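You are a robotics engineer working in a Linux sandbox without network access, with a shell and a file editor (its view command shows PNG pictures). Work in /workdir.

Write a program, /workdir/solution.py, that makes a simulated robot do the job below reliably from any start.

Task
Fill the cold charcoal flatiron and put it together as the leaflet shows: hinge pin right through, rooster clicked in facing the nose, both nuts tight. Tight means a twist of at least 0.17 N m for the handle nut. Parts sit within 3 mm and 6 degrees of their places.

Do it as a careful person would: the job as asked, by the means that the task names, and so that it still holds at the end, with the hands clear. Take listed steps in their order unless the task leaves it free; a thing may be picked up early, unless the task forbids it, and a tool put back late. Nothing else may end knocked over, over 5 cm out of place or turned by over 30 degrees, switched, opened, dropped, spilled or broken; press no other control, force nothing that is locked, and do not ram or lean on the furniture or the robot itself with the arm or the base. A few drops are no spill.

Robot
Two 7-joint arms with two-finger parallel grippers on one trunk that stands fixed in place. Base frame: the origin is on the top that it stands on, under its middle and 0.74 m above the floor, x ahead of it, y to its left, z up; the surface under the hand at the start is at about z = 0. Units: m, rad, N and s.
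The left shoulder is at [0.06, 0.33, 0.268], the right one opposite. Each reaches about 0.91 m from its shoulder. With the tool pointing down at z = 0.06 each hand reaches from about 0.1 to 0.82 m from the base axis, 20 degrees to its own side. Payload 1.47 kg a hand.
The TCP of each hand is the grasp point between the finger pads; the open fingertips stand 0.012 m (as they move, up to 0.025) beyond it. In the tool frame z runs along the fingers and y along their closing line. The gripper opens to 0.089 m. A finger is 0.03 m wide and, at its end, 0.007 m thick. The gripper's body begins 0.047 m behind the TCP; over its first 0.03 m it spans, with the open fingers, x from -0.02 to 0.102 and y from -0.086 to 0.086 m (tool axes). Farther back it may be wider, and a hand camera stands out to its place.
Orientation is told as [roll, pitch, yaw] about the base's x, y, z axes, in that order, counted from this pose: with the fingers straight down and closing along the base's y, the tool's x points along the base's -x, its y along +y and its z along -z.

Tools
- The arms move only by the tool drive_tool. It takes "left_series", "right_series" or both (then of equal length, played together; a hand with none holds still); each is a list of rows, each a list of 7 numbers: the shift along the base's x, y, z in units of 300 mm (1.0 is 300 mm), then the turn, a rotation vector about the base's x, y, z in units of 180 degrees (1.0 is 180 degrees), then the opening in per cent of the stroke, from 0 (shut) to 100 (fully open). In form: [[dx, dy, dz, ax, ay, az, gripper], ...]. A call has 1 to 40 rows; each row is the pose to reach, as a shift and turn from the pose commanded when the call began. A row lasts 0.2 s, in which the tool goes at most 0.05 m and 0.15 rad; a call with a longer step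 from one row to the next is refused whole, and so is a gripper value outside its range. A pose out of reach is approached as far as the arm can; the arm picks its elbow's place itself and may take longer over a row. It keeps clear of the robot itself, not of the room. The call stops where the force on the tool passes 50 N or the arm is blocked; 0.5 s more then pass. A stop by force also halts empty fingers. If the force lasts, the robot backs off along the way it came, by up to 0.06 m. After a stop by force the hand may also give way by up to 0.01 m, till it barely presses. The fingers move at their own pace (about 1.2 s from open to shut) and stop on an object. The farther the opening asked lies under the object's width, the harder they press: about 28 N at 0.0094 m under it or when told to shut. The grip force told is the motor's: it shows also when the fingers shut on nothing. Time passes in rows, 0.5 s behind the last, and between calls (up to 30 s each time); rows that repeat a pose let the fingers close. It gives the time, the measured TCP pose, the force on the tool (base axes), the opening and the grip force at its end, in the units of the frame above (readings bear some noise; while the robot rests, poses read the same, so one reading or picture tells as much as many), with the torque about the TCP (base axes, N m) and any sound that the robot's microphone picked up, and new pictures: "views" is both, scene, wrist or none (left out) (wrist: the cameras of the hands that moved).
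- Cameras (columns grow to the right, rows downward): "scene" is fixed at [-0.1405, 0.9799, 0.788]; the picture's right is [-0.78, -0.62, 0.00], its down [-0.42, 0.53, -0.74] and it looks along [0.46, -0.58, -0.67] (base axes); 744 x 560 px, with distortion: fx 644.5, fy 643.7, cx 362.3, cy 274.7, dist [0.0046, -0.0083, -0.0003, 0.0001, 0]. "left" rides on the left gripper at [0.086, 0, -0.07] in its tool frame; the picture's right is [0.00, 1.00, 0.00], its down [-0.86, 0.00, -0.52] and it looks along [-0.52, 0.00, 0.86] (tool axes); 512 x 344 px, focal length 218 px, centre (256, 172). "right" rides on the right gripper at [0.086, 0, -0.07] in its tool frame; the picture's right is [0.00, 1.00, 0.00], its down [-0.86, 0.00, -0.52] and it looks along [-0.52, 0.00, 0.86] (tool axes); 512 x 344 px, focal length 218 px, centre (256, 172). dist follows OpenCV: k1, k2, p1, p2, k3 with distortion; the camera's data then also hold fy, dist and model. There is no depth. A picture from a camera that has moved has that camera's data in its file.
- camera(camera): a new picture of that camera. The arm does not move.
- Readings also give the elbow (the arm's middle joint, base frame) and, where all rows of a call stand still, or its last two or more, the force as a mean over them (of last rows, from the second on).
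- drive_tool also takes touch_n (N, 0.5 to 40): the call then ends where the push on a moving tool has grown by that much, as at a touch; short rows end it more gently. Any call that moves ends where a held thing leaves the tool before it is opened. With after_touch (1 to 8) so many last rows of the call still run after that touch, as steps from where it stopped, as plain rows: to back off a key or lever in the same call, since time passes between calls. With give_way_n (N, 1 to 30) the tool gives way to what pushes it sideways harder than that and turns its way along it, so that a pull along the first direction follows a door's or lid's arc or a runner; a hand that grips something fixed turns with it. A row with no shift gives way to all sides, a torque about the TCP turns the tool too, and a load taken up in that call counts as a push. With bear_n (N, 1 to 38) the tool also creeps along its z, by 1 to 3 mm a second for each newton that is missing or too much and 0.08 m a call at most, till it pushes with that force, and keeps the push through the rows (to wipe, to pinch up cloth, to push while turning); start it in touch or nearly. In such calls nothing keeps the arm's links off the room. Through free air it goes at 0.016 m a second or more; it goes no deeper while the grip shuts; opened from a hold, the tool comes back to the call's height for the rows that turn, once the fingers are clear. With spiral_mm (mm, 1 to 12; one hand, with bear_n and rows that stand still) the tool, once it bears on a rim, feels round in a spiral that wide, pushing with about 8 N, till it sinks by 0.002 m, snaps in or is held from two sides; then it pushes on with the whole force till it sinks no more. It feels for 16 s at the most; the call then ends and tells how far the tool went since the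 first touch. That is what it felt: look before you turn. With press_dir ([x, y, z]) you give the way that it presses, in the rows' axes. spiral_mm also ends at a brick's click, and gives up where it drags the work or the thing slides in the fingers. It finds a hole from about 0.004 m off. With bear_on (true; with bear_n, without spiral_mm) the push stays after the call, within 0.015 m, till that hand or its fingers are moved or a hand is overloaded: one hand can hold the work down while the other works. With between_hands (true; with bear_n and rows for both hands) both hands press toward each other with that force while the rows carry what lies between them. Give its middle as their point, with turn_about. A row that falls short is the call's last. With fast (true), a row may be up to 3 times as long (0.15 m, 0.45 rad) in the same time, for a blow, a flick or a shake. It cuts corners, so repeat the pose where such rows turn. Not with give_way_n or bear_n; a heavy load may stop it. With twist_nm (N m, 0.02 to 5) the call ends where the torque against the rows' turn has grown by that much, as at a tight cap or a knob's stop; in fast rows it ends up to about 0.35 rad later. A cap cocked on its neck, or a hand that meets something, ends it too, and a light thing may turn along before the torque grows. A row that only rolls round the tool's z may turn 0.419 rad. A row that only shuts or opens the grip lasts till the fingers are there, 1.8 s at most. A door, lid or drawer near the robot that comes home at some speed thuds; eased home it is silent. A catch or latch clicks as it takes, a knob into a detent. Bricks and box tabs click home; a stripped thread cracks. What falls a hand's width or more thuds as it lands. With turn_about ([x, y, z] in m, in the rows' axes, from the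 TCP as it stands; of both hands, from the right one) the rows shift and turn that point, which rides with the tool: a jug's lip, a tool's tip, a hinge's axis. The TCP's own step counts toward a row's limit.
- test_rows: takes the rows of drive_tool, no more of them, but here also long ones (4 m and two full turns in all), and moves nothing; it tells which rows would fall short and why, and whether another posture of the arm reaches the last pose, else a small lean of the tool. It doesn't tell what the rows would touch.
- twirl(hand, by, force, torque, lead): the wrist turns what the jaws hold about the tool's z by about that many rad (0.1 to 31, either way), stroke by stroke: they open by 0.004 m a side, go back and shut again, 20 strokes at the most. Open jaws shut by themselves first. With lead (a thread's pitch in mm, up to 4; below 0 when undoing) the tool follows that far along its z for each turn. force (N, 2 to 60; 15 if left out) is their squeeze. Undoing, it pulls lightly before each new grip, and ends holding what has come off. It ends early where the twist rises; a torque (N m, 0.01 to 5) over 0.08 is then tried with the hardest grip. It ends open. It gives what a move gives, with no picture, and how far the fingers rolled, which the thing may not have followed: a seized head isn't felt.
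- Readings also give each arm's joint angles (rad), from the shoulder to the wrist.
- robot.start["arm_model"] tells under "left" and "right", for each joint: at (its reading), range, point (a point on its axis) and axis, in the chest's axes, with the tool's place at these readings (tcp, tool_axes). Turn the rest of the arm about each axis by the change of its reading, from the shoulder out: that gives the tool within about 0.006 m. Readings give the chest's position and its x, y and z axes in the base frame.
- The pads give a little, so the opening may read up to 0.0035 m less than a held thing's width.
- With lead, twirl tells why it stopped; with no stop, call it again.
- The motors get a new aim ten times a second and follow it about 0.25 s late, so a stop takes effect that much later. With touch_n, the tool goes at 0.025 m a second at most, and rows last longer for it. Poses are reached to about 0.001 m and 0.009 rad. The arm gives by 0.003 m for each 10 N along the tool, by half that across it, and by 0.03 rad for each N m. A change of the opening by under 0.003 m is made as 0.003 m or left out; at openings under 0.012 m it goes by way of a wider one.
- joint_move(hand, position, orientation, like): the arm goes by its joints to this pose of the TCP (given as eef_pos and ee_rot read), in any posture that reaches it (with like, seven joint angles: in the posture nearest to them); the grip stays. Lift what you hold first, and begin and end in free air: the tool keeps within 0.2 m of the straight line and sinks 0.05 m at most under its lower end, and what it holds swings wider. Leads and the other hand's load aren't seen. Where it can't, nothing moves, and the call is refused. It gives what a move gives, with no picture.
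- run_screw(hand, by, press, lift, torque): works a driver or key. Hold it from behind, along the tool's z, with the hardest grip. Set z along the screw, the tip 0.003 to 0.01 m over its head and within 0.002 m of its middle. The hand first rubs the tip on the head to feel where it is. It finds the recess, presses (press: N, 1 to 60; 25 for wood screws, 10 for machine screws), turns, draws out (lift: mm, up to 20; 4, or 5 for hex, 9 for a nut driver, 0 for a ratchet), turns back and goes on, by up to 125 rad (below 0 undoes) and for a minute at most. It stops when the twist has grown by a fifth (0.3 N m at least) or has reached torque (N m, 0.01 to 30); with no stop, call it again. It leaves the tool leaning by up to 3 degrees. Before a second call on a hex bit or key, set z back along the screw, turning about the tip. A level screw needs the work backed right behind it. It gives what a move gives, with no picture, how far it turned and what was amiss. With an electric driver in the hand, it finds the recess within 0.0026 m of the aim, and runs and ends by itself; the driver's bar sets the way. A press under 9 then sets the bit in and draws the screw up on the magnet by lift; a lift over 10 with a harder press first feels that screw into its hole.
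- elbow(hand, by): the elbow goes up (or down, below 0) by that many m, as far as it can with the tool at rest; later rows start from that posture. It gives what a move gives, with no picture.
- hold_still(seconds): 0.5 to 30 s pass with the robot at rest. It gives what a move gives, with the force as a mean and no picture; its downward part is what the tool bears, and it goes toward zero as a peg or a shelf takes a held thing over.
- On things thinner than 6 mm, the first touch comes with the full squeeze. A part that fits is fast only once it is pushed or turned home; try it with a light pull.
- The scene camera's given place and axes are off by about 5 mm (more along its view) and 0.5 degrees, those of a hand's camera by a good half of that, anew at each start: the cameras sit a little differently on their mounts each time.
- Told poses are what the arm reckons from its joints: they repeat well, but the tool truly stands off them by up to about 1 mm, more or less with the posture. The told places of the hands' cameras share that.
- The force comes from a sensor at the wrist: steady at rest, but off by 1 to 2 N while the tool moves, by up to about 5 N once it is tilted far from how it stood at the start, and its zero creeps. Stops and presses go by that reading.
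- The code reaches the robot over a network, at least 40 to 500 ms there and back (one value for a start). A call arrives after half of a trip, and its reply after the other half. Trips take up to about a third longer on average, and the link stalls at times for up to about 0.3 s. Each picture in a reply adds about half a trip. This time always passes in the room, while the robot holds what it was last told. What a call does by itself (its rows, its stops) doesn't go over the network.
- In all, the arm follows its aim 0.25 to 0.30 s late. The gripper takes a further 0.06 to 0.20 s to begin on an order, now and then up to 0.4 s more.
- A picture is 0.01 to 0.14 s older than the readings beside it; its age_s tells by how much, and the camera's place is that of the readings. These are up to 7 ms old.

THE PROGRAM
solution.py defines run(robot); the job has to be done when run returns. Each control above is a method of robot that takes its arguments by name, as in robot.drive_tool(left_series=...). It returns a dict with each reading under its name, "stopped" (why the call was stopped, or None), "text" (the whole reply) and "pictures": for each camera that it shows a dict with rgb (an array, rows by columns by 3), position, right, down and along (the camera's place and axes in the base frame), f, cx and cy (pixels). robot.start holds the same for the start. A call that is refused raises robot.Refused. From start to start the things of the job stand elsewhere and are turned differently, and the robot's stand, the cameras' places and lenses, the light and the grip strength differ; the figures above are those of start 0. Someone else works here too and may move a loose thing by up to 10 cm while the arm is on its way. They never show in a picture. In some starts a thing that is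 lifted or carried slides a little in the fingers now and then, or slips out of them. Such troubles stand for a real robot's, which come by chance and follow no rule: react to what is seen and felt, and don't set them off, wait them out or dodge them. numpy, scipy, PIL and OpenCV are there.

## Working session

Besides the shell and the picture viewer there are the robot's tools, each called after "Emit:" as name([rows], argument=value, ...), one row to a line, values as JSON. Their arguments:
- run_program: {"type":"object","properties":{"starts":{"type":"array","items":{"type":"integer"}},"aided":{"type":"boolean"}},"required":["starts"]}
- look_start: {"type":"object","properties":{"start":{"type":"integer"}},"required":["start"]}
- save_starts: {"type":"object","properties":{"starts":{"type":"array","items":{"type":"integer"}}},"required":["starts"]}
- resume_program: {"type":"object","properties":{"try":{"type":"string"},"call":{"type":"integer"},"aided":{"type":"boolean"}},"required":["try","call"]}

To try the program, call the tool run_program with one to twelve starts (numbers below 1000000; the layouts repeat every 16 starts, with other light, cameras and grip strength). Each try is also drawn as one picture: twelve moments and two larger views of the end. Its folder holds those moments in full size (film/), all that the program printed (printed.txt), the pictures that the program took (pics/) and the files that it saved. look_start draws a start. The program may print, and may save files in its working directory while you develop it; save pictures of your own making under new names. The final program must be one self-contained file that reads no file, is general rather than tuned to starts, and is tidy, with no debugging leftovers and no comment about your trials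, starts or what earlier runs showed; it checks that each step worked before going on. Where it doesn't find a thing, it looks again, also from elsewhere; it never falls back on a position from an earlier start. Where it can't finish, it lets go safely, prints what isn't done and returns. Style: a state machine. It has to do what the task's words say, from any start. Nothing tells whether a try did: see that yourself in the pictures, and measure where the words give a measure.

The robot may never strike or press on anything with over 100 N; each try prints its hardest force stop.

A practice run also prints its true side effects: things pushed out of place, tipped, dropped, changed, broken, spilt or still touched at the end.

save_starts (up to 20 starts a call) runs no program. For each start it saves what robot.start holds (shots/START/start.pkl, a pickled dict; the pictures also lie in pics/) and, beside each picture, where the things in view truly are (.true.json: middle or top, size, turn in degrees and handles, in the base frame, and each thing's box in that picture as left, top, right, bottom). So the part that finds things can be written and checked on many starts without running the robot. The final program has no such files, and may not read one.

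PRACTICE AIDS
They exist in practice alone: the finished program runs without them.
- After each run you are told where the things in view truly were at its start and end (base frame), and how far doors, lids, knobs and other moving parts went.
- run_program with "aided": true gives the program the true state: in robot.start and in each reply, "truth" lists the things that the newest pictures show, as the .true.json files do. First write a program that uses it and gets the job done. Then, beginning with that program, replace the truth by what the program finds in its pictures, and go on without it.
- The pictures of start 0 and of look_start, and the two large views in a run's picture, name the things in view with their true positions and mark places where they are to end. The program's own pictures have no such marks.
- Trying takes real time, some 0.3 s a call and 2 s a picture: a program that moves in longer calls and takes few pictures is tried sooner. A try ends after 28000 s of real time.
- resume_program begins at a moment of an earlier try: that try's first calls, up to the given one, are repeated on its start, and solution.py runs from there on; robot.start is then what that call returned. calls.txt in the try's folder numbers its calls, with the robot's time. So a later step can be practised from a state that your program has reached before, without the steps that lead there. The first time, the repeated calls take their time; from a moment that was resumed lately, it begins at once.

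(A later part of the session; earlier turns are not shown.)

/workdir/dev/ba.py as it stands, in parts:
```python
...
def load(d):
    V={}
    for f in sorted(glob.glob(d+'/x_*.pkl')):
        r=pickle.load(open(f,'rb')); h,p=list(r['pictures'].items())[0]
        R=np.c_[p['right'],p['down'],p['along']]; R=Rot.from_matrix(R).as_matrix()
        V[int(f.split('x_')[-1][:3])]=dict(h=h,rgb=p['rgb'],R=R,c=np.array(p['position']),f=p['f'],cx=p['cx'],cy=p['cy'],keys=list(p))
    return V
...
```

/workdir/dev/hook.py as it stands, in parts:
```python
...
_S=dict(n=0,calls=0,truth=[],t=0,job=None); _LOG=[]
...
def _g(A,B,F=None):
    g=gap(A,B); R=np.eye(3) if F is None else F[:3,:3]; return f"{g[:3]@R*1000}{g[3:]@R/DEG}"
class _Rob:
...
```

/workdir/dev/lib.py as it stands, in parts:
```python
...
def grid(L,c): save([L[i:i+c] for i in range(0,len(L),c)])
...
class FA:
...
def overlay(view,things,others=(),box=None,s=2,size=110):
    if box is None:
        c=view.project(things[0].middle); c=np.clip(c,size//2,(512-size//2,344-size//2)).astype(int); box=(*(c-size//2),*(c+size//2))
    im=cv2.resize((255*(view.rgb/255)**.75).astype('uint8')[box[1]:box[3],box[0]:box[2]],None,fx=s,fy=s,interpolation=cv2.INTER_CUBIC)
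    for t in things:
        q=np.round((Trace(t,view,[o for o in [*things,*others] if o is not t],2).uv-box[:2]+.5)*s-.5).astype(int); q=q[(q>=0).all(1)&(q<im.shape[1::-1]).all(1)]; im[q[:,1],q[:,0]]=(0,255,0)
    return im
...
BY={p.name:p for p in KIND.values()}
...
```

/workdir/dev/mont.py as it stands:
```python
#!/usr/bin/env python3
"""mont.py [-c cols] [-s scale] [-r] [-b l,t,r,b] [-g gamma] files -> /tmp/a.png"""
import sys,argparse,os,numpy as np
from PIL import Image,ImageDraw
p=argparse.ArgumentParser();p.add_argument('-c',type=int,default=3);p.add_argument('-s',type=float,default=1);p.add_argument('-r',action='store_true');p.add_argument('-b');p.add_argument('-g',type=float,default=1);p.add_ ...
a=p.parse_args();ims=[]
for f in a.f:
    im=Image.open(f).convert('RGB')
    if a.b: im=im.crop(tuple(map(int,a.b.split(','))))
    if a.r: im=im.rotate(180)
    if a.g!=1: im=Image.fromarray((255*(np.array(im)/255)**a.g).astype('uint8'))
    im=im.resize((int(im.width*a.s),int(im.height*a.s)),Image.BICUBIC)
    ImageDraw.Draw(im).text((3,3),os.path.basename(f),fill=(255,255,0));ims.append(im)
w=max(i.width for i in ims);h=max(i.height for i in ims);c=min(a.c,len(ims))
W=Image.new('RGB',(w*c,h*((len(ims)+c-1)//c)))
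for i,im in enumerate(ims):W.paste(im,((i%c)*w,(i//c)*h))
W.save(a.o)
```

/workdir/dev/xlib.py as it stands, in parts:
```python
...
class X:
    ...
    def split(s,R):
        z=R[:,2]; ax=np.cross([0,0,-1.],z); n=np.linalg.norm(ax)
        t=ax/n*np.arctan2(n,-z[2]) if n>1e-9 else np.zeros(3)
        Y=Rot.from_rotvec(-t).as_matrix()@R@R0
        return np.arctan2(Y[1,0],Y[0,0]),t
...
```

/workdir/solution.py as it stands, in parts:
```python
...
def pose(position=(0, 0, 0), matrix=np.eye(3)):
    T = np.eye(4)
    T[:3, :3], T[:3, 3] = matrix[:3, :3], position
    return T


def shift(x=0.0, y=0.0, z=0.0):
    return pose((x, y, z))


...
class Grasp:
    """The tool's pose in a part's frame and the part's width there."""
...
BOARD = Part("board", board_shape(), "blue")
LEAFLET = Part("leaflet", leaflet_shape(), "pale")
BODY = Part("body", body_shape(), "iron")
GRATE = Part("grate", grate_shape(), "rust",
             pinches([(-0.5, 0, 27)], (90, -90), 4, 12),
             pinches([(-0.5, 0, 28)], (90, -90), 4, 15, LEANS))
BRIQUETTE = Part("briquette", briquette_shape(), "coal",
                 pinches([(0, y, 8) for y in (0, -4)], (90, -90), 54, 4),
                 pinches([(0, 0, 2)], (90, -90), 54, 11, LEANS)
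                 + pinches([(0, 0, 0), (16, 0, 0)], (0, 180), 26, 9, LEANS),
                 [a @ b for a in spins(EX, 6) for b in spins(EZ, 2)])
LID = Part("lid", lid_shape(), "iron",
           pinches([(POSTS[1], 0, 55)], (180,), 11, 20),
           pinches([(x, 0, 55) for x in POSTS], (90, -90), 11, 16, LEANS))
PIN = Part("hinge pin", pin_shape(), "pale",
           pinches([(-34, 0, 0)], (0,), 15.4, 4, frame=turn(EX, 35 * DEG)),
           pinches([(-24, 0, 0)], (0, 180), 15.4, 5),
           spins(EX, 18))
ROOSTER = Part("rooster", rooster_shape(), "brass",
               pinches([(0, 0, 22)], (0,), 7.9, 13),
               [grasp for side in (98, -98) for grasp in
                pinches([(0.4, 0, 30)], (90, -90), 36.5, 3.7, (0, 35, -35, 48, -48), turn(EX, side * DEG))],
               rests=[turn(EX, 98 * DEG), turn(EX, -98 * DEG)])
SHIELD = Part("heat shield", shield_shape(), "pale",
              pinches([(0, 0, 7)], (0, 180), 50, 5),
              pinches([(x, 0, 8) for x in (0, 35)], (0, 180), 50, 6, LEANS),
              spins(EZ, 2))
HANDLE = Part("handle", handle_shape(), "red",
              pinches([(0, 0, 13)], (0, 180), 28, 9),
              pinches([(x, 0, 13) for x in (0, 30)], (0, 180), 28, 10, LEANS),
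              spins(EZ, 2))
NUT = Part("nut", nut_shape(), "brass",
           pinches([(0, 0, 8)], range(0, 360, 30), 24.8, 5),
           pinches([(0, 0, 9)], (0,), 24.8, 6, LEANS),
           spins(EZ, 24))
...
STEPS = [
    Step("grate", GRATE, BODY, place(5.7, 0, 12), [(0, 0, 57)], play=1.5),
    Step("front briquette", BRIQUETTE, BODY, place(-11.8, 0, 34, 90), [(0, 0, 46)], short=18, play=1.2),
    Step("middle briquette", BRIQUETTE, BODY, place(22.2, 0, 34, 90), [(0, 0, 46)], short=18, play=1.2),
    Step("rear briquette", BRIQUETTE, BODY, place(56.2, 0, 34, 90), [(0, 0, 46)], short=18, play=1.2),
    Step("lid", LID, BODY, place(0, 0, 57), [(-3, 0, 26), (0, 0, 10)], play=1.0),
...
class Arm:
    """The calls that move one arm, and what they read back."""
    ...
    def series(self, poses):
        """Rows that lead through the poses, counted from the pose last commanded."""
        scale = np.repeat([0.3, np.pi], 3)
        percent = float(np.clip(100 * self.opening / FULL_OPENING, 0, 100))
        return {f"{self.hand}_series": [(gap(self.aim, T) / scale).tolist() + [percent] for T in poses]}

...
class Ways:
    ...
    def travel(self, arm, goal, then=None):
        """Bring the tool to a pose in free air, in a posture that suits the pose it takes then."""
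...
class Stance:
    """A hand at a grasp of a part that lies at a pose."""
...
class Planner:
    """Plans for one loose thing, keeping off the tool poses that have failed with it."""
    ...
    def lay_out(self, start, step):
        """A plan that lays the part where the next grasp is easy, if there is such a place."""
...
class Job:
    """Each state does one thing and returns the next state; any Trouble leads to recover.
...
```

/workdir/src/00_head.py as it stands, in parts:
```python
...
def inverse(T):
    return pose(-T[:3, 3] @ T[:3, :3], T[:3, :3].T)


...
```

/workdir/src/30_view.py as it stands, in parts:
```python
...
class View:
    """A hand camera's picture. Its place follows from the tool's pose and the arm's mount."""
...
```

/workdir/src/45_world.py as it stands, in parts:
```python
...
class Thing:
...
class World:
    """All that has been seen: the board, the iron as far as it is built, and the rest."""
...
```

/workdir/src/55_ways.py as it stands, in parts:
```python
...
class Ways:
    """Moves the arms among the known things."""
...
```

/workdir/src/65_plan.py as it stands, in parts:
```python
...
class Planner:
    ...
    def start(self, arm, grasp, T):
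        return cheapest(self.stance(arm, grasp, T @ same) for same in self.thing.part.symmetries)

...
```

Emit:
run_program(starts=[2,0], aided=true)

```text
start 2: the program ran to its end; ended at 796 s after 568 calls; force stops 0; side effects: none; picture: runs/023_start2/film.png
truly, at the start (base frame, m): fire grate middle [0.199, 0.522, 0.023], turned 36.0 degrees; charcoal briquette middle [0.389, 0.446, 0.021], turned -46.0 degrees; charcoal briquette middle [0.31, 0.577, 0.021], turned -176.0 degrees; charcoal briquette middle [0.208, 0.285, 0.021], turned -21.0 degrees; flatiron lid middle [0.218, 0.058, 0.061], turned 69.0 degrees; hinge pin middle [0.422, 0.145, 0.026], turned -90.0 degrees; heat shield middle [0.423, 0.218, 0.015], turned 179.0 degrees; wooden handle middle [0.377, 0.025, 0.02], turned -90.0 degrees; rooster latch middle [0.452, 0.516, 0.017], turned 151.0 degrees; handle nut middle [0.516, -0.004, 0.007], turned -73.0 degrees; handle nut middle [0.465, -0.026, 0.016], turned -95.0 degrees; charcoal flatiron leaflet middle [0.618, 0.316, 0.133], turned -93.0 degrees; charcoal flatiron work board middle [0.342, 0.3, 0.017], turned -90.0 degrees; flatiron body middle [0.292, 0.299, 0.05], turned -90.0 degrees
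truly, at the end (base frame, m): fire grate middle [0.314, 0.248, 0.039], turned -107.0 degrees; charcoal briquette middle [0.318, 0.265, 0.043], turned 71.0 degrees; charcoal briquette middle [0.307, 0.233, 0.043], turned 73.0 degrees; charcoal briquette middle [0.293, 0.243, 0.076], turned -92.0 degrees; flatiron lid middle [0.226, 0.083, 0.061], turned 70.0 degrees; hinge pin middle [0.431, 0.183, 0.026], turned -89.0 degrees; heat shield middle [0.431, 0.256, 0.015], turned 180.0 degrees; wooden handle middle [0.388, 0.063, 0.02], turned -89.0 degrees; rooster latch middle [0.457, 0.554, 0.017], turned 152.0 degrees; handle nut middle [0.516, -0.004, 0.007], turned -73.0 degrees; handle nut middle [0.476, 0.013, 0.016], turned -94.0 degrees
truly, parts that move: pink mailer right inner wall turns from 90 (shut) to 0 (open) degrees: 0 at the start, 0 to 0 on the way, 0 at the end
pick: the arm cannot get there (it found no way there; nothing moved)
pick: the arm cannot get there (it found no way there; nothing moved)
pick: the arm cannot get there (it found no way there; nothing moved)
pick: the fingers met something on their way to the briquette
pick: the arm cannot get there (it found no way there; nothing moved)
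lay_down: the arm fell short
pick: the briquette does not sit in the fingers as it should
insert: the briquette does not go in
not done: rear briquette, lid, hinge pin, rooster, heat shield, handle

start 0: the program ran to its end; ended at 804 s after 509 calls; force stops 0; side effects: none; picture: runs/023_start0/film.png
truly, at the start (base frame, m): fire grate middle [0.198, 0.595, 0.023], turned -53.0 degrees; charcoal briquette middle [0.301, 0.739, 0.012], turned -30.0 degrees; charcoal briquette middle [0.46, 0.432, 0.021], turned -84.0 degrees; charcoal briquette middle [0.452, 0.631, 0.021], turned 77.0 degrees; flatiron lid middle [0.24, 0.026, 0.061], turned 58.0 degrees; hinge pin middle [0.422, 0.145, 0.026], turned -90.0 degrees; heat shield middle [0.417, 0.252, 0.015], turned 110.0 degrees; wooden handle middle [0.377, 0.025, 0.02], turned -90.0 degrees; rooster latch middle [0.496, 0.576, 0.008], turned 14.0 degrees; handle nut middle [0.419, 0.041, 0.016], turned 175.0 degrees; handle nut middle [0.54, -0.014, 0.007], turned -116.0 degrees; flatiron body middle [0.292, 0.3, 0.05], turned -90.0 degrees; charcoal flatiron work board middle [0.342, 0.3, 0.017], turned -90.0 degrees; charcoal flatiron leaflet middle [0.616, 0.28, 0.133], turned -86.0 degrees
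truly, at the end (base frame, m): fire grate middle [0.29, 0.294, 0.039], turned -91.0 degrees; charcoal briquette middle [0.29, 0.278, 0.043], turned -89.0 degrees; charcoal briquette middle [0.289, 0.246, 0.043], turned -89.0 degrees; charcoal briquette middle [0.29, 0.312, 0.043], turned 90.0 degrees; flatiron lid middle [0.32, 0.293, 0.13], turned -135.0 degrees; hinge pin middle [0.422, 0.145, 0.026], turned -90.0 degrees; heat shield middle [0.417, 0.252, 0.015], turned 110.0 degrees; wooden handle middle [0.377, 0.025, 0.02], turned -90.0 degrees; rooster latch middle [0.496, 0.576, 0.008], turned 14.0 degrees; handle nut middle [0.419, 0.041, 0.016], turned 175.0 degrees; handle nut middle [0.54, -0.014, 0.007], turned -116.0 degrees; folded green pouch middle [0.26, 0.9, 0.009], turned -86.0 degrees
truly, parts that move: pink mailer right inner wall turns from 90 (shut) to 0 (open) degrees: 0 at the start, 0 to 0 on the way, 0 at the end; pink mailer right wall top turns from 90 (shut) to 0 (open) degrees: 0 at the start, 0 to 0 on the way, 0 at the end
insert: the lid does not sit in the fingers as it should
insert: the lid does not sit in the fingers as it should
insert: the lid does not sit in the fingers as it should
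insert: the lid does not sit in the fingers as it should
insert: the lid does not sit in the fingers as it should
insert: the lid has left the fingers
insert: the lid does not sit in the fingers as it should
not done: lid, hinge pin, rooster, heat shield, handle
```

```bash
cd /workdir; cut -c1-190 runs/023_start2/log.txt | head -95; echo; grep -n -A32 "FIND lid" runs/023_start0/log.txt | head -36 | cut -c1-190
```

```text
0 0s SURVEY grate cpu 0
77 110s   survey [('board', 342, 300), ('body', 292, 300), ('leafl', 622, 316), ('hinge', 422, 144), ('lid', 217, 57), ('grate', 199, 522), ('handl', 377, 25), ('heat ', 423, 218), ('nut', 4
77 110s FIND grate cpu 33
83 146s   v27 in_place True [0.73] [ 0.  -0.1 -0.1][ 0.  -0.   0.1] TRUE d=[-0.  -0.5 -0.7] yaw 36/36 tilt 4/4
83 146s   v27 inspect grate True 0.73 [199.  521.6  22.3] TRUE d=[-0.  -0.4 -0.7] yaw 36/36 tilt 4/4
83 146s   plan left None 0.6+0.7 open 26,26 lean 21 cpu 1 [382.2 579.5   9.1]
83 146s PICK grate cpu 34
87 152s   v28 in_place True [0.69] [ 0.1 -0.2  0.1][-0. -0.  0.] TRUE d=[ 0.1 -0.5 -0.6] yaw 36/36 tilt 4/4
92 160s   v29 load [0.63, 0.62] [-0.2  0.3 -0. ][-0.2  0.2 -0. ] w 0.004 TRUE d=[ 0.  -0.8  0.2] yaw 36/36 tilt 4/4
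92 160s LAY_DOWN grate cpu 35
97 170s     drive_tool stopped in row 18 (left hand): touch F [0.2, 0.1, -1.3] z 0.0501 w 0.004
98 171s RELEASE grate cpu 35
100 174s FIND grate cpu 35
107 182s   v31 in_place True [0.78] [ 0.1 -0.   0. ][ 0.1 -0.  -0.1] TRUE d=[-0.1 -1.1 -0.1] yaw 80/81 tilt 0/0
107 182s   v31 inspect grate True 0.79 [381.8 579.   26.9] TRUE d=[-0.2 -1.  -0.1] yaw 81/81 tilt 0/0
107 182s   plan left grate 0.0+2.0 open 26,26 lean 0 cpu 0 
107 182s PICK grate cpu 35
111 187s   v32 in_place True [0.72] [ 0.3 -0.2 -0. ][-0.  0. -0.] TRUE d=[ 0.1 -1.2 -0.2] yaw 81/81 tilt 0/0
116 194s   v33 load [0.62, 0.64] [ 0.2 -0.4  0. ][-0.  -0.9  0.2] w 0.004 TRUE d=[ 0.6 -0.3 -0.7] yaw 80/81 tilt 1/0
116 194s INSERT grate cpu 35
120 203s   v34 load [0.61, 0.62] [ 0.4 -0.1 -0.1][-0.1 -0.5 -0.1] w 0.004 TRUE d=[-1.4 -0.1  0.1] yaw -90/-90 tilt 0/1
120 203s   v34 guide 0.61 [-0.2 -0.3 -0. ][0. 0. 0.] TRUE d=[-0.1  0.9 -0.5] yaw -90/-90 tilt 0/0
123 215s     drive_tool stopped in row 3 (left hand): touch F [0.3, 0.5, -1.4] z 0.0615 w 0.004
124 216s   IN grate (0, 0, 57) calls 4 [ 0.6 -0.   0.9][ 0.2  0.  -0.3] F [ 0.3  0.4 -1.6]
124 216s RELEASE grate cpu 36
126 219s CHECK grate cpu 36
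135 229s   v36 guide 0.75 [ 0.3  0.  -0. ][0. 0. 0.] TRUE d=[-0.   0.6 -0.5] yaw -90/-90 tilt 0/0
135 229s   v36 FITTED grate True [0.53, 0.53] [0.  1.1 0.1][ 0.1 -0.1 -0.3] TRUE d=[-0.  -0.4  0.2] yaw -90/-90 tilt 0/0
135 229s FIND front briquette cpu 36
141 235s   v38 in_place True [0.49] [ 0.  -0.2 -0.1][-0. -0.  0.] TRUE d=[ 0.1 -0.3 -0.3] yaw 44/-46 tilt 0/0
141 235s   v38 inspect briquette True 0.53 [389.1 445.9  20.8] TRUE d=[ 0.1 -0.1 -0.2] yaw 44/-46 tilt 0/0
141 235s   plan left front briquette 0.1+5.0 open 76,57 lean 0 cpu 0 
141 235s PICK front briquette cpu 37
145 244s   v39 in_place True [0.52] [ 0.3  0.  -0. ][-0.  -0.  -0.1] TRUE d=[ 0.4 -0.1 -0.3] yaw -136/-46 tilt 0/0
150 251s   v40 load [0.37, 0.65] [ 0.8 -0.  -1. ][ 0.1 -8.4 -0.1] w 0.054 TRUE d=[-0.2 -0.3  0.7] yaw -136/-46 tilt 8/0
150 251s INSERT front briquette cpu 37
152 253s     rows short 4, 25, 26, 27, 28, 29, 30 (row 21: joint 2, 7 at its end (1 is at the shoulder); short by 0.003 m and 1.1 rad; another posture of the arm reaches the last pose)
156 260s   v41 load [0.46, 0.67] [-1.  -0.   0.8][ 0.1  9.3 -0. ] w 0.054 TRUE d=[ 0.1 -0.1 -0.5] yaw 0/90 tilt 9/8
156 260s   v41 guide 0.74 [-0.3  0.1  0. ][-0. -0. -0.] TRUE d=[ 0.1  0.9 -0.5] yaw -90/-90 tilt 0/0
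159 263s   v42 load [0.66, 0.65] [ 0. -0.  0.][ 0.   0.5 -0. ] w 0.054 TRUE d=[ 0.2  0.6 -0.5] yaw 0/90 tilt 0/1
159 263s   v42 guide 0.76 [-0.2  0.  -0. ][-0. -0.  0.] TRUE d=[ 0.1  1.  -0.5] yaw -90/-90 tilt 0/0
161 269s   IN front briquette (0, 0, 46) calls 2 [ 0.2 -0.1 17.1][-0.1 -0.4 -0.4] F [ 0.2  0.  -0.2]
161 269s RELEASE front briquette cpu 37
163 272s CHECK front briquette cpu 37
170 279s   v44 guide 0.72 [ 0.4 -0.1 -0. ][-0.  0. -0.] TRUE d=[ 0.   0.6 -0.5] yaw -90/-90 tilt 0/0
170 279s   v44 FITTED front briquette True [0.64, 0.65] [ 0.5 -0.2  0. ][-0.  0. -2.] TRUE d=[-0.2 -0.3  0.1] yaw -2/88 tilt 0/0
170 279s FIND middle briquette cpu 38
176 288s   v46 in_place False [0.2] [0. 0. 0.][0. 0. 0.] TRUE d=[ 0.7  0.4 -0.1] yaw 69/-21 tilt 0/0
176 288s   v46 inspect briquette False 0.62 [208.7 285.4  20.9] TRUE d=[ 0.7  0.4 -0.1] yaw 69/-21 tilt 0/0
188 301s   v50 in_place True [0.38] [ 0.1  0.1 -0. ][ 0.  -0.   0.1] TRUE d=[-1.3  1.5  0. ] yaw 77/-21 tilt 0/0
188 301s   v50 inspect briquette True 0.38 [206.6 286.4  21. ] TRUE d=[-1.4  1.4  0. ] yaw 77/-21 tilt 0/0
188 301s   plan left middle briquette 3.9+2.3 open 76,60 lean 0 cpu 0 
188 301s PICK middle briquette cpu 39
190 304s REFUSED joint_move it found no way there; nothing moved
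191 304s TROUBLE travel the arm cannot get there (it found no way there; nothing moved) [0.37, 0.38]
191 304s RECOVER middle briquette cpu 39
192 305s FIND middle briquette cpu 39
199 313s   v52 in_place True [0.59] [ 0.1 -0.1 -0.1][-0.   0.  -0.1] TRUE d=[ 0.3  0.1 -0.4] yaw 94/-176 tilt 0/0
199 313s   v52 inspect briquette True 0.59 [310.3 577.2  20.7] TRUE d=[ 0.3  0.2 -0.3] yaw 94/-176 tilt 0/0
199 313s   plan left middle briquette 0.3+2.3 open 76,60 lean 0 cpu 0 
199 313s PICK middle briquette cpu 40
203 319s   v53 in_place True [0.56] [-0.5 -0.5 -0.1][ 0.  -0.   0.1] TRUE d=[-0.3 -0.2 -0.4] yaw 94/-176 tilt 0/0
208 327s   v54 load [0.29, 0.5] [ 0.9  0.  -0.5][-0.  -8.2  0. ] w 0.054 TRUE d=[ 0.4 -0.1  0.4] yaw 94/-176 tilt 8/0
208 327s INSERT middle briquette cpu 40
214 336s   v55 load [0.45, 0.77] [-0.6  0.   0.4][-0.   9.3  0. ] w 0.054 TRUE d=[0.  0.5 0.1] yaw -0/90 tilt 9/8
214 336s   v55 guide 0.68 [-0.2 -0.  -0. ][-0. -0.  0.] TRUE d=[ 0.   0.9 -0.5] yaw -90/-90 tilt 0/0
217 339s   v56 load [0.64, 0.64] [ 0. -0.  0.][ 0.   0.3 -0. ] w 0.054 TRUE d=[ 0.3  0.1 -0.4] yaw 0/90 tilt 1/1
217 339s   v56 guide 0.65 [ 0.  -0.1 -0. ][-0. -0.  0.] TRUE d=[-0.1  0.8 -0.5] yaw -90/-90 tilt 0/0
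219 345s   IN middle briquette (0, 0, 46) calls 2 [-0.4 -0.2 17. ][-0.2  0.  -0.4] F [0.1 0.4 0.3]
219 345s RELEASE middle briquette cpu 40
221 348s CHECK middle briquette cpu 40
228 356s   v58 guide 0.69 [ 0.2  0.2 -0. ][-0.   0.  -0.1] TRUE d=[ 0.1  0.6 -0.5] yaw -90/-90 tilt 0/0
228 356s   v58 FITTED middle briquette True [0.63, 0.64] [-0.3 -0.5  0.1][ 0.   0.  -0.2] TRUE d=[-0.4 -0.6  0.1] yaw -0/90 tilt 0/0
228 356s FIND rear briquette cpu 41
236 366s   v60 in_place False [0.0] [0. 0. 0.][0. 0. 0.] TRUE d=[-0.   0.3 -0.2] yaw -111/-21 tilt 0/0
236 366s   v60 inspect briquette False 0.55 [208.  285.3  20.8] TRUE d=[-0.   0.3 -0.2] yaw -111/-21 tilt 0/0
248 380s   v64 in_place True [0.38] [-0.1  0.1  0. ][ 0.  -0.   0.1] TRUE d=[-1.1  1.7  0. ] yaw 77/-21 tilt 0/0
248 380s   v64 inspect briquette True 0.38 [207.  286.6  21. ] TRUE d=[-1.   1.6  0. ] yaw 77/-21 tilt 0/0
248 380s   plan left rear briquette 3.9+2.9 open 76,60 lean 0 cpu 1 
248 380s PICK rear briquette cpu 43
250 383s REFUSED joint_move it found no way there; nothing moved
251 383s TROUBLE travel the arm cannot get there (it found no way there; nothing moved) [0.35, 0.38]
251 383s RECOVER rear briquette cpu 43
251 383s FIND rear briquette cpu 43
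258 389s   v66 in_place True [0.62] [-0.  0. -0.][-0.   0.  -0.1] TRUE d=[-1.1  1.3 -2. ] yaw -110/-21 tilt 3/0
258 389s   v66 inspect briquette True 0.62 [206.9 286.2  19. ] TRUE d=[-1.1  1.2 -2. ] yaw -110/-21 tilt 3/0
258 389s   plan left rear briquette 3.5+3.3 open 76,60 lean 3 cpu 1 
258 389s PICK rear briquette cpu 44
260 392s REFUSED joint_move it found no way there; nothing moved
261 392s TROUBLE travel the arm cannot get there (it found no way there; nothing moved) [0.62, 0.62]
261 392s RECOVER rear briquette cpu 44
261 392s FIND rear briquette cpu 44
268 399s   v68 in_place True [0.68] [-0.  0. -0.][0. 0. 0.] TRUE d=[-1.8  2.2 -2.8] yaw -110/-21 tilt 2/0
268 399s   v68 inspect briquette True 0.68 [206.3 287.2  18.3] TRUE d=[-1.7  2.2 -2.7] yaw -110/-21 tilt 2/0
268 399s   plan left None 3.8+2.7 open 32,48 lean 38 cpu 1 [302.1 539.6  21. ]

85:245 387s FIND lid cpu 45
86-251 394s   v64 in_place True [0.57] [ 0.1 -0.1 -0.1][0.1 0.1 0.1] TRUE d=[-0.2 -0.4 -0.8] yaw 58/58 tilt 0/0
87-251 394s   v64 inspect lid True 0.57 [239.7  25.8  60.3] TRUE d=[-0.3 -0.2 -0.7] yaw 58/58 tilt 0/0
88-251 394s   plan left lid 0.0+0.1 open 33,33 lean 0 cpu 0 
89-251 394s PICK lid cpu 45
90-255 403s   v65 in_place True [0.55] [-0.5 -0.3 -0. ][-0.   0.  -0.1] TRUE d=[-0.8 -0.5 -0.7] yaw 58/58 tilt 0/0
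91-260 413s   v66 load [0.35, 0.65] [10.4 -0.1 13. ][ 0.3 14.1  0.2] w 0.0108 TRUE d=[ 0.3 -1.1 -1.1] yaw 58/58 tilt 14/14
92-260 413s INSERT lid cpu 46
93-266 425s TROUBLE see_load the lid does not sit in the fingers as it should [0.13, 0.15]
94-266 425s RECOVER lid cpu 46
95-267 426s LAY_DOWN lid cpu 47
96-270 434s     drive_tool stopped in row 8 (left hand): touch F [0.7, 0.7, -6.0] z 0.0889 w 0.0108
97-271 435s RELEASE lid cpu 47
98:273 439s FIND lid cpu 47
99-280 448s   v69 inspect lid False 0.1 [306.8 576.2  60.5] TRUE d=[10.8 55.2 -0.5] yaw -44/20 tilt 0/0
100-292 465s   v73 in_place True [0.54] [ 0.   0.2 -0.1][ 0.1 -0.  -0.1] TRUE d=[-1.   0.  -0.9] yaw 20/20 tilt 0/0
101-292 465s   v73 inspect lid True 0.54 [295.  520.9  60.2] TRUE d=[-1.  -0.1 -0.8] yaw 20/20 tilt 0/0
102-292 465s   plan left lid 0.0+0.1 open 33,33 lean 0 cpu 0 
103-292 465s PICK lid cpu 52
104-296 470s   v74 in_place True [0.51] [ 0.2 -1.  -0. ][0.1 0.1 0.4] TRUE d=[-0.7 -1.1 -0.8] yaw 21/20 tilt 0/0
105-301 479s   v75 load [0.43, 0.68] [10.3 -0.5 11.6][-0.  13.4  0.6] w 0.0108 TRUE d=[-1.6 -0.7 -1. ] yaw 20/20 tilt 14/13
106-301 479s INSERT lid cpu 52
107-306 487s TROUBLE see_load the lid does not sit in the fingers as it should [0.13, 0.18]
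108-306 487s RECOVER lid cpu 53
109-307 488s LAY_DOWN lid cpu 53
110-310 497s     drive_tool stopped in row 17 (left hand): touch F [0.6, 0.9, -2.3] z 0.0717 w 0.0103
111-311 498s RELEASE lid cpu 53
112:313 502s FIND lid cpu 53
113-322 513s   v78 inspect lid False 0.11 [299.8 581.   60.4] TRUE d=[-37.2 -14.   -0.6] yaw -45/-90 tilt 0/0
114-334 529s   v82 in_place True [0.54] [ 0.2  0.  -0. ][-0. -0. -0.] TRUE d=[ 0.2  1.  -0.8] yaw -90/-90 tilt 0/0
115-334 529s   v82 inspect lid True 0.55 [337.  596.   60.3] TRUE d=[ 0.   1.  -0.7] yaw -90/-90 tilt 0/0
116-334 529s   plan left lid 0.0+0.1 open 33,33 lean 0 cpu 0 
117-334 529s PICK lid cpu 59
118-338 537s   v83 in_place True [0.52] [ 0.3 -0.3 -0.1][ 0.  -0.  -0.1] TRUE d=[ 0.3  0.7 -0.8] yaw -90/-90 tilt 0/0
119-343 547s   v84 load [0.34, 0.69] [10.7  0.2 13.4][ 0.  15.  -0.2] w 0.0108 TRUE d=[-0.4  1.9 -1.6] yaw -90/-90 tilt 15/14
120-343 547s INSERT lid cpu 59
```

```bash
cd /workdir && cut -c1-170 runs/023_start2/log.txt | sed -n 96,140p | grep -v -e FIND -e RECOVER -e "in_place True"; cat > dev/w.py <<'E'
#!/usr/bin/env python
"""w.py run n1 n2 ... [-z] : views with believed things overlaid -> /tmp/a.png"""
exec(open('/workdir/dev/lib.py').read())
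def loadw(d,n):
    d=glob.glob(f'/workdir/runs/{d}')[0]; w=pickle.load(open(f'{d}/w_{int(n):03d}.pkl','rb')); w['pic']['rgb']=cv2.imdecode(w['pic']['rgb'],1)
    a=FA(); a.tool,a.width,a.mount,a.hand=w['tool'],w['width'],w['mount'],w['hand']; v=View(w['pic'],a); v.w=w
    v.things=[Thing(BY[t[0]],t[1]) for t in w['things']]; v.load=next((t for t,u in zip(v.things,w['things']) if u[3]),None); v.iron=[t for t,u in zip(v.things,w['things']) if u[2]]; return v
def offline(d,n):
    """world and ways as they were at view n"""
    v=loadw(d,n); k=int(glob.glob(f'/workdir/runs/{d}')[0].split('start')[1])%16
    class R: start=pickle.load(open(f'/workdir/shots/{k}/start.pkl','rb')); Refused=KeyError
    w=World(); y=Ways(R,w); w.things=v.things; w.iron=v.iron; w.board=v.things[1]; w.unseen=0
    a=y.arms[v.w['hand']=='right']; a.tool=a.aim=v.tool; a.posture=v.w['q']; a.width=v.w['width']; a.mount=v.w['mount']; a.load=v.load; a.hold=v.load and inverse(a.tool)@v.load.pose
    return v,w,y,a
if __name__=='__main__':
    A=[a for a in sys.argv[2:] if a[0]!='-']; L=[]
    for n in A:
        v=loadw(sys.argv[1],n); T=[t for t in v.things if t.part.name!='robot'] if '-n' not in sys.argv else []
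        L.append(overlay(v,T,[],(156,120,356,300) if '-z' in sys.argv else (0,0,512,344),2 if '-z' in sys.argv else 1))
    grid(L,4 if '-z' in sys.argv else 3)
E
python dev/w.py 023_start2 45 46 49 50 60 68
```

```text
268 399s PICK rear briquette cpu 46
273 408s     drive_tool stopped in row 11 (left hand): touch F [-0.3, 0.4, 1.7] z 0.0418 w 0.0317
273 408s TROUBLE pick the fingers met something on their way to the briquette [0.68, 0.47]
282 419s   v71 in_place False [0.0] [0. 0. 0.][0. 0. 0.] TRUE d=[ 0.7  0.5 -0. ] yaw -111/-21 tilt 0/0
282 419s   v71 inspect briquette False 0.67 [208.7 285.5  21. ] TRUE d=[ 0.7  0.5 -0. ] yaw -111/-21 tilt 0/0
295 434s   v75 in_place False [0.18] [0. 0. 0.][0. 0. 0.] TRUE d=[ 0.4  0.3 -0.1] yaw 69/-21 tilt 0/0
295 434s   v75 inspect briquette False 0.6 [208.4 285.3  20.9] TRUE d=[ 0.4  0.3 -0.1] yaw 69/-21 tilt 0/0
326 479s   v85 inspect briquette True 0.6 [208.4 285.4  21. ] TRUE d=[ 0.4  0.4 -0. ] yaw 69/-21 tilt 0/0
326 479s   plan left rear briquette 4.0+3.3 open 69,60 lean 0 cpu 1 
326 479s PICK rear briquette cpu 52
329 485s REFUSED joint_move it found no way there; nothing moved
330 485s TROUBLE travel the arm cannot get there (it found no way there; nothing moved) [0.6, 0.58]
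338 492s   v87 in_place False [0.19] [0. 0. 0.][0. 0. 0.] TRUE d=[ 0.6  0.5 -0.1] yaw 69/-21 tilt 0/0
338 492s   v87 inspect briquette False 0.61 [208.6 285.5  20.9] TRUE d=[ 0.6  0.5 -0.1] yaw 69/-21 tilt 0/0
351 508s   v91 inspect briquette True 0.61 [208.3 285.7  20.9] TRUE d=[ 0.3  0.7 -0.1] yaw 69/-21 tilt 0/0
351 508s   plan left None 3.3+2.5 open 32,48 lean 40 cpu 1 [302.1 499.6  21. ]
351 508s PICK rear briquette cpu 55
361 523s   v93 load [0.48, 0.6] [-1.9 -0.1  1.9][ 0.3 -3.  -0. ] w 0.0277 TRUE d=[-0.5 -0.1 -2.2] yaw -111/-21 tilt 3/0
361 523s LAY_DOWN rear briquette cpu 56
366 539s TROUBLE travel the arm fell short [0.48, 0.6]
366 539s LAY_DOWN rear briquette cpu 57
369 552s     drive_tool stopped in row 17 (left hand): touch F [0.8, 0.1, -0.1] z 0.0428 w 0.0281
370 554s RELEASE rear briquette cpu 57
379 566s   v95 inspect briquette True 0.5 [302.1 537.6  20.7] TRUE d=[ 0.1  0.6 -0.3] yaw -113/-23 tilt 0/0
379 566s   plan left rear briquette 0.0+2.9 open 76,60 lean 0 cpu 0 
379 566s PICK rear briquette cpu 57
388 580s TROUBLE see_load the briquette does not sit in the fingers as it should [0.21, 0.21]
389 581s LAY_DOWN rear briquette cpu 58
392 588s     drive_tool stopped in row 19 (left hand): touch F [0.7, 0.0, 0.8] z 0.0466 w 0.054
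393 589s RELEASE rear briquette cpu 58
```

View /tmp/a.png

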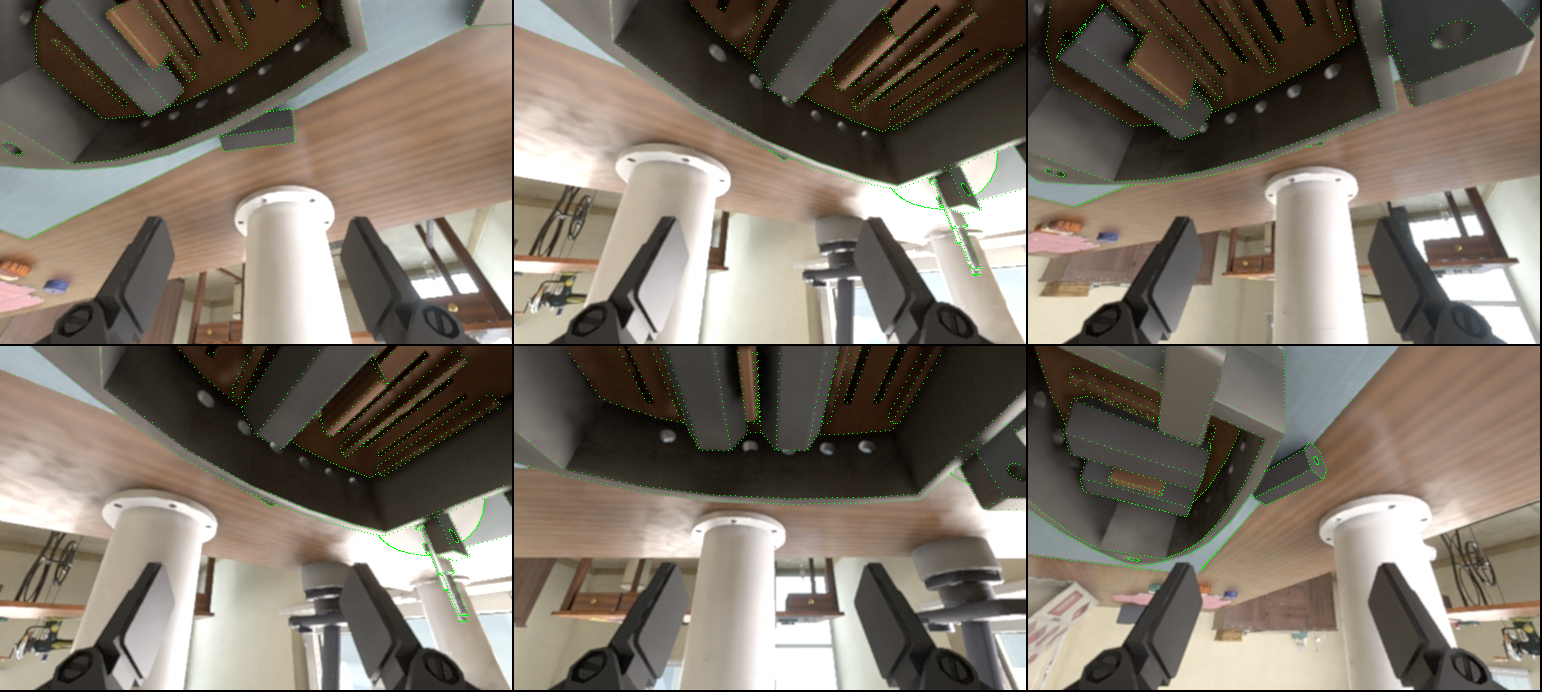

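```bash
cd /workdir && sed -n 352,372p runs/023_start2/calls.txt | cut -c1-260; ls runs/023_start2/film; cat > /tmp/v.py <<'E'
__name__='x'; exec(open('/workdir/dev/w.py').read())
for n in (92,93,94,95,96,97,98,99,100):
    v=loadw('023_start2',n); print(n,v.tool[:3,3]*1000,v.tool[:3,2],v.w['q'],[(t['name'][-5:],t['centre'][:2],t['yaw']) for t in v.w['truth'] if 'bo' in t['name'][-5:]])
v,w,y,a=offline('023_start2',93); print(a.kinematics.low,a.kinematics.high)
E
python /tmp/v.py; python dev/mont.py -c 2 -b 100,0,700,500 $(ls runs/023_start2/film/* | sed -n 8,9p)
```

```text
352 516.5 s camera
353 519.5 s drive_tool
354 520.8 s drive_tool
355 522.3 s drive_tool
356 523.4 s hold_still
357 523.5 s camera
358 525.5 s drive_tool
359 525.7 s test_rows
360 534.5 s drive_tool
361 537.7 s drive_tool
362 539.0 s drive_tool
363 540.0 s test_rows
364 548.2 s drive_tool
365 552.3 s drive_tool
366 553.6 s hold_still
367 555.0 s drive_tool
368 556.5 s drive_tool
369 559.6 s joint_move
370 561.3 s drive_tool
371 562.4 s hold_still
372 562.5 s camera
00_0s.png
01_28s.png
02_62s.png
03_93s.png
04_149s.png
05_186s.png
06_272s.png
07_338s.png
08_418s.png
09_520s.png
10_711s.png
11_796s.png
92 [191.5 242.8  69.6] [ 0.23  0.6  -0.77] [ 1.15 -0.35  0.05  2.97 -0.48  1.13  2.75] [(' body', [0.292, 0.3], -90.0), ('board', [0.342, 0.3], -90.0)]
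93 [199.7 264.3  70. ] [ 0.23  0.6  -0.77] [ 1.1  -0.43  0.03  3.03 -0.53  1.12  2.71] [(' body', [0.292, 0.3], -90.0), ('board', [0.342, 0.3], -90.0)]
94 [330.8 539.5 112.1] [-0. -0. -1.] [-0.64 -0.24 -0.02  2.66 -0.01  0.72  2.49] [('board', [0.35, 0.338], -89.0), (' body', [0.314, 0.254], -107.0)]
95 [316.3 514.8 112.1] [ 0.  0. -1.] [-0.59 -0.34 -0.04  2.75 -0.02  0.73  1.49] [('board', [0.35, 0.338], -89.0), (' body', [0.314, 0.254], -107.0)]
96 [301.9 537.6  81.5] [-0. -0. -1.] [-0.62 -0.23 -0.1   2.77 -0.04  0.61 -1.08] [('board', [0.35, 0.338], -89.0), (' body', [0.314, 0.254], -107.0)]
97 [302.  537.3  76.9] [-0. -0. -1.] [-0.61 -0.22 -0.1   2.77 -0.04  0.59 -1.08] [('board', [0.35, 0.338], -89.0), (' body', [0.314, 0.254], -107.0)]
98 [276.1 553.3 109.9] [ 0.  0. -1.] [-0.74 -0.35 -0.06  2.77 -0.03  0.72 -1.3 ] [('board', [0.35, 0.338], -89.0), (' body', [0.314, 0.254], -107.0)]
99 [300.6 567.9 110.6] [ 0. -0. -1.] [-0.76 -0.25 -0.02  2.67 -0.01  0.72 -2.34] [('board', [0.35, 0.338], -89.0), (' body', [0.314, 0.254], -107.0)]
100 [301.  540.1  82.4] [ 0. -0. -1.] [-0.77 -0.23  0.05  2.76  0.02  0.61  2.  ] [('board', [0.35, 0.338], -89.0), (' body', [0.314, 0.254], -107.0)]
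[-3.05 -2.02 -3.05 -0.05 -3.05 -1.66 -3.05] [3.05 2.06 3.05 3.16 3.05 3.11 3.05]
```

View /tmp/a.png

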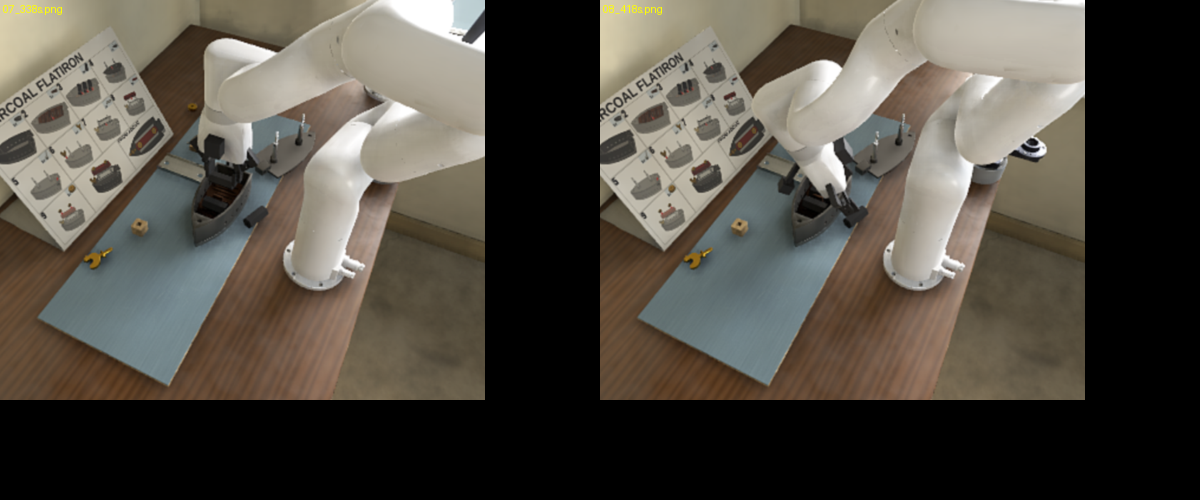

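```bash
cd /workdir && cat > /tmp/t.py <<'E'

def run(robot):
    import pickle
    w=pickle.load(open('/workdir/runs/023_start2/w_093.pkl','rb'))
    j=_S['job']=Job(_Rob(robot)); BY={p.name:p for p in (BOARD,LEAFLET,BODY,GRATE,BRIQUETTE,LID,PIN,ROOSTER,SHIELD,HANDLE,NUT)}
    a=j.ways.arms[0]; a.opening=0; W=j.world
    for n,P,i,l in w['things'][1:]:
        t=Thing(BY[n],P); W.things.append(t)
        if i: W.iron.append(t)
        if l: a.load=t; a.hold=inverse(a.tool)@P
    W.board=W.things[1]; W.unseen=0
    p=Planner(W,j.ways,a.load).lay_out(Stance(0,a,Grasp(inverse(a.hold),a.width),shift(z=-.03)@a.load.pose),STEPS[3])
    tool=p.end.pose@inverse(a.hold); print(p.end.pose[:3,3]*1000,tool[:3,2].round(2))
    of=Arm.follow
    def follow(s,poses,**k):
        for i in range(0,len(poses),4):
            ok=of(s,poses[i:i+4],**k); print(s.aim[:3,3]*1000,_g(s.aim,s.tool),s.posture,s.force,s.reply['stopped'])
        print('--'); return ok
    Arm.follow=follow
    ot=Arm.can_follow
    def cf(s,P):
        some=[P[i] for i in np.unique(np.linspace(0,len(P)-1,30).astype(int))]; print(robot.test_rows(**s.series(some))['text'][-200:]); return ot(s,P)
    Arm.can_follow=cf
    j.ways.travel(a,shift(z=.03)@tool,tool)
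E
cat src/*.py dev/hook.py /tmp/t.py > solution.py; sed -n 1,3p runs/023_start2/calls.txt
```

```text
1 1.1 s hold_still
2 1.2 s camera
3 2.4 s hold_still
```

Emit:
resume_program(try="023_start2", call=356)

```text
start 2: the program ran to its end; ended at 551 s after 21 calls; force stops 0; side effects: coal stick3 is still touched; picture: runs/024_start2/film.png
truly, at the start (base frame, m): fire grate middle [0.199, 0.522, 0.023], turned 36.0 degrees; charcoal briquette middle [0.389, 0.446, 0.021], turned -46.0 degrees; charcoal briquette middle [0.31, 0.577, 0.021], turned -176.0 degrees; charcoal briquette middle [0.208, 0.285, 0.021], turned -21.0 degrees; flatiron lid middle [0.218, 0.058, 0.061], turned 69.0 degrees; hinge pin middle [0.422, 0.145, 0.026], turned -90.0 degrees; heat shield middle [0.423, 0.218, 0.015], turned 179.0 degrees; wooden handle middle [0.377, 0.025, 0.02], turned -90.0 degrees; rooster latch middle [0.452, 0.516, 0.017], turned 151.0 degrees; handle nut middle [0.516, -0.004, 0.007], turned -73.0 degrees; handle nut middle [0.465, -0.026, 0.016], turned -95.0 degrees; charcoal flatiron leaflet middle [0.618, 0.316, 0.133], turned -93.0 degrees; charcoal flatiron work board middle [0.342, 0.3, 0.017], turned -90.0 degrees; flatiron body middle [0.292, 0.299, 0.05], turned -90.0 degrees
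truly, at the end (base frame, m): fire grate middle [0.294, 0.294, 0.039], turned -90.0 degrees; charcoal briquette middle [0.292, 0.311, 0.043], turned 88.0 degrees; charcoal briquette middle [0.292, 0.278, 0.043], turned 89.0 degrees; charcoal briquette middle [0.303, 0.499, 0.051], turned -21.0 degrees; flatiron lid middle [0.218, 0.058, 0.061], turned 69.0 degrees; hinge pin middle [0.422, 0.145, 0.026], turned -90.0 degrees; heat shield middle [0.423, 0.218, 0.015], turned 179.0 degrees; wooden handle middle [0.377, 0.025, 0.02], turned -90.0 degrees; rooster latch middle [0.452, 0.516, 0.017], turned 151.0 degrees; handle nut middle [0.516, -0.004, 0.007], turned -73.0 degrees; handle nut middle [0.465, -0.026, 0.016], turned -95.0 degrees; flatiron body middle [0.292, 0.3, 0.05], turned -90.0 degrees; charcoal flatiron work board middle [0.342, 0.3, 0.017], turned -90.0 degrees; charcoal flatiron leaflet middle [0.618, 0.316, 0.133], turned -93.0 degrees; folded green pouch middle [0.26, 0.9, 0.009], turned -86.0 degrees
[302.1 499.6  21. ] [ 0.2  0.6 -0.8]
[200.3 263.7 155.8] [-0.2  0.1  1. ][0.1 0.2 0.3] [ 1.1 -0.7  0.   2.9 -0.4  1.5  2.5] [ 0.6  0.  -0.5] None
[200.3 263.7 220. ] [-0.5  0.1  0.4][0.1 0.2 0.3] [ 1.2 -0.8  0.1  2.8 -0.4  1.7  2.4] [ 0.8  0.2 -0.3] None
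--
every row is in reach
[194.6 253.5 212.7] [0.  0.6 0.3][0.1 0.2 0.1] [ 1.2 -0.8  0.   2.8 -0.4  1.7  2.4] [ 0.9  0.1 -0.2] None
[180.4 220.6 196.2] [0.  0.  0.5][-0.  -0.   0.2] [ 1.2 -0.8 -0.1  2.8 -0.3  1.6  2.3] [ 0.7  0.2 -0.2] None
[170.5 162.2 185.1] [0.  0.1 1.2][0.1 0.1 0.2] [ 1.3 -0.8 -0.2  2.8 -0.2  1.4  2.1] [0.  0.4 0.1] None
[190.9  88.9 196. ] [-0.4 -0.   0.2][0.3 0.1 0.1] [ 1.4 -0.8 -0.4  2.8 -0.1  1.1  1.9] [ 0.2  0.1 -0.2] None
[264.1  38.5 232.2] [-0.1  0.2  0.8][0.  0.1 0. ] [ 1.4 -0.8 -0.6  2.8 -0.2  0.7  1.6] [ 0.1  0.5 -0.2] None
[346.   46.  265.1] [-0.3  0.1 -0.1][ 0.1  0.4 -0.1] [ 1.3 -0.8 -0.6  2.8 -0.3  0.4  1.5] [ 0.7 -0.4 -0.1] None
[400.9  79.  282.7] [0.  0.  0.2][ 0.3  0.2 -0. ] [ 1.1 -0.7 -0.6  2.8 -0.4  0.2  1.5] [1.  0.  0.1] None
[445.7 131.6 293.5] [-0.8  0.2 -0. ][-0.1  0.4  0.2] [ 0.9 -0.7 -0.6  2.8 -0.5  0.   1.5] [0.6 0.  0.4] None
[473.7 197.  296.2] [-0.6  0.2 -0. ][-0.1  0.4 -0.2] [ 0.5 -0.6 -0.4  2.9 -0.5 -0.1  1.5] [0.9 0.1 0.1] None
[481.9 266.3 291.4] [-0.3 -0.3  0.4][-0.   0.   0.3] [ 0.1 -0.6 -0.1  2.9 -0.5 -0.2  1.5] [ 0.8  0.  -0.3] None
[471.3 330.8 281. ] [-0.5  0.5 -0.5][-0.1  0.4  0.2] [-0.2 -0.7  0.   2.9 -0.6 -0.1  1.5] [ 0.8  0.1 -0.7] None
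[430.9 406.1 260.9] [-0.9 -0.2  0.3][0.  0.2 0.4] [-0.4 -0.8  0.1  3.  -0.7  0.1  1.5] [ 1.2 -0.2 -0.4] None
[363.  459.6 237.2] [-0.2 -0.3  0. ][-0.3 -0.   0.3] [-0.3 -1.   0.1  3.  -0.7  0.5  1.4] [ 1.1 -0.4  0.1] None
[312.5 475.9 223.9] [-0.2 -0.2  0.5][-0.2  0.3  0.4] [-0.3 -1.1  0.1  3.1 -0.6  0.8  1.3] [ 0.4 -0.1 -0.3] None
[294.7 478.2 220. ] [ 0.  -0.   0.1][-0.1  0.1  0.1] [-0.3 -1.1  0.1  3.1 -0.6  0.9  1.3] [ 0.9  0.  -0.5] None
--
[294.7 478.2 134.7] [-0.4  0.4 -0. ][0.  0.2 0.2] [-0.1 -0.9 -0.2  3.2 -1.1  0.8  1.7] [ 0.6  0.1 -0.1] None
[294.7 478.2  70.7] [-0.2 -0.   0.4][-0.1  0.2  0.2] [-0.2 -0.5 -0.2  3.1 -1.6  0.6  2.3] [ 0.7  0.  -1. ] None
--
```

```bash
cd /workdir && cat > solution.py <<'E'
def run(robot):
    print([l for l in robot.start['text'].split('\n') if not l.startswith(('right','chest'))])
    r=robot.drive_tool(left_series=[[0,0,0,0,0,0,0]]*2)
    print([l for l in r['text'].split('\n') if not l.startswith(('right','chest'))])
E
```

```text
(no output)
```

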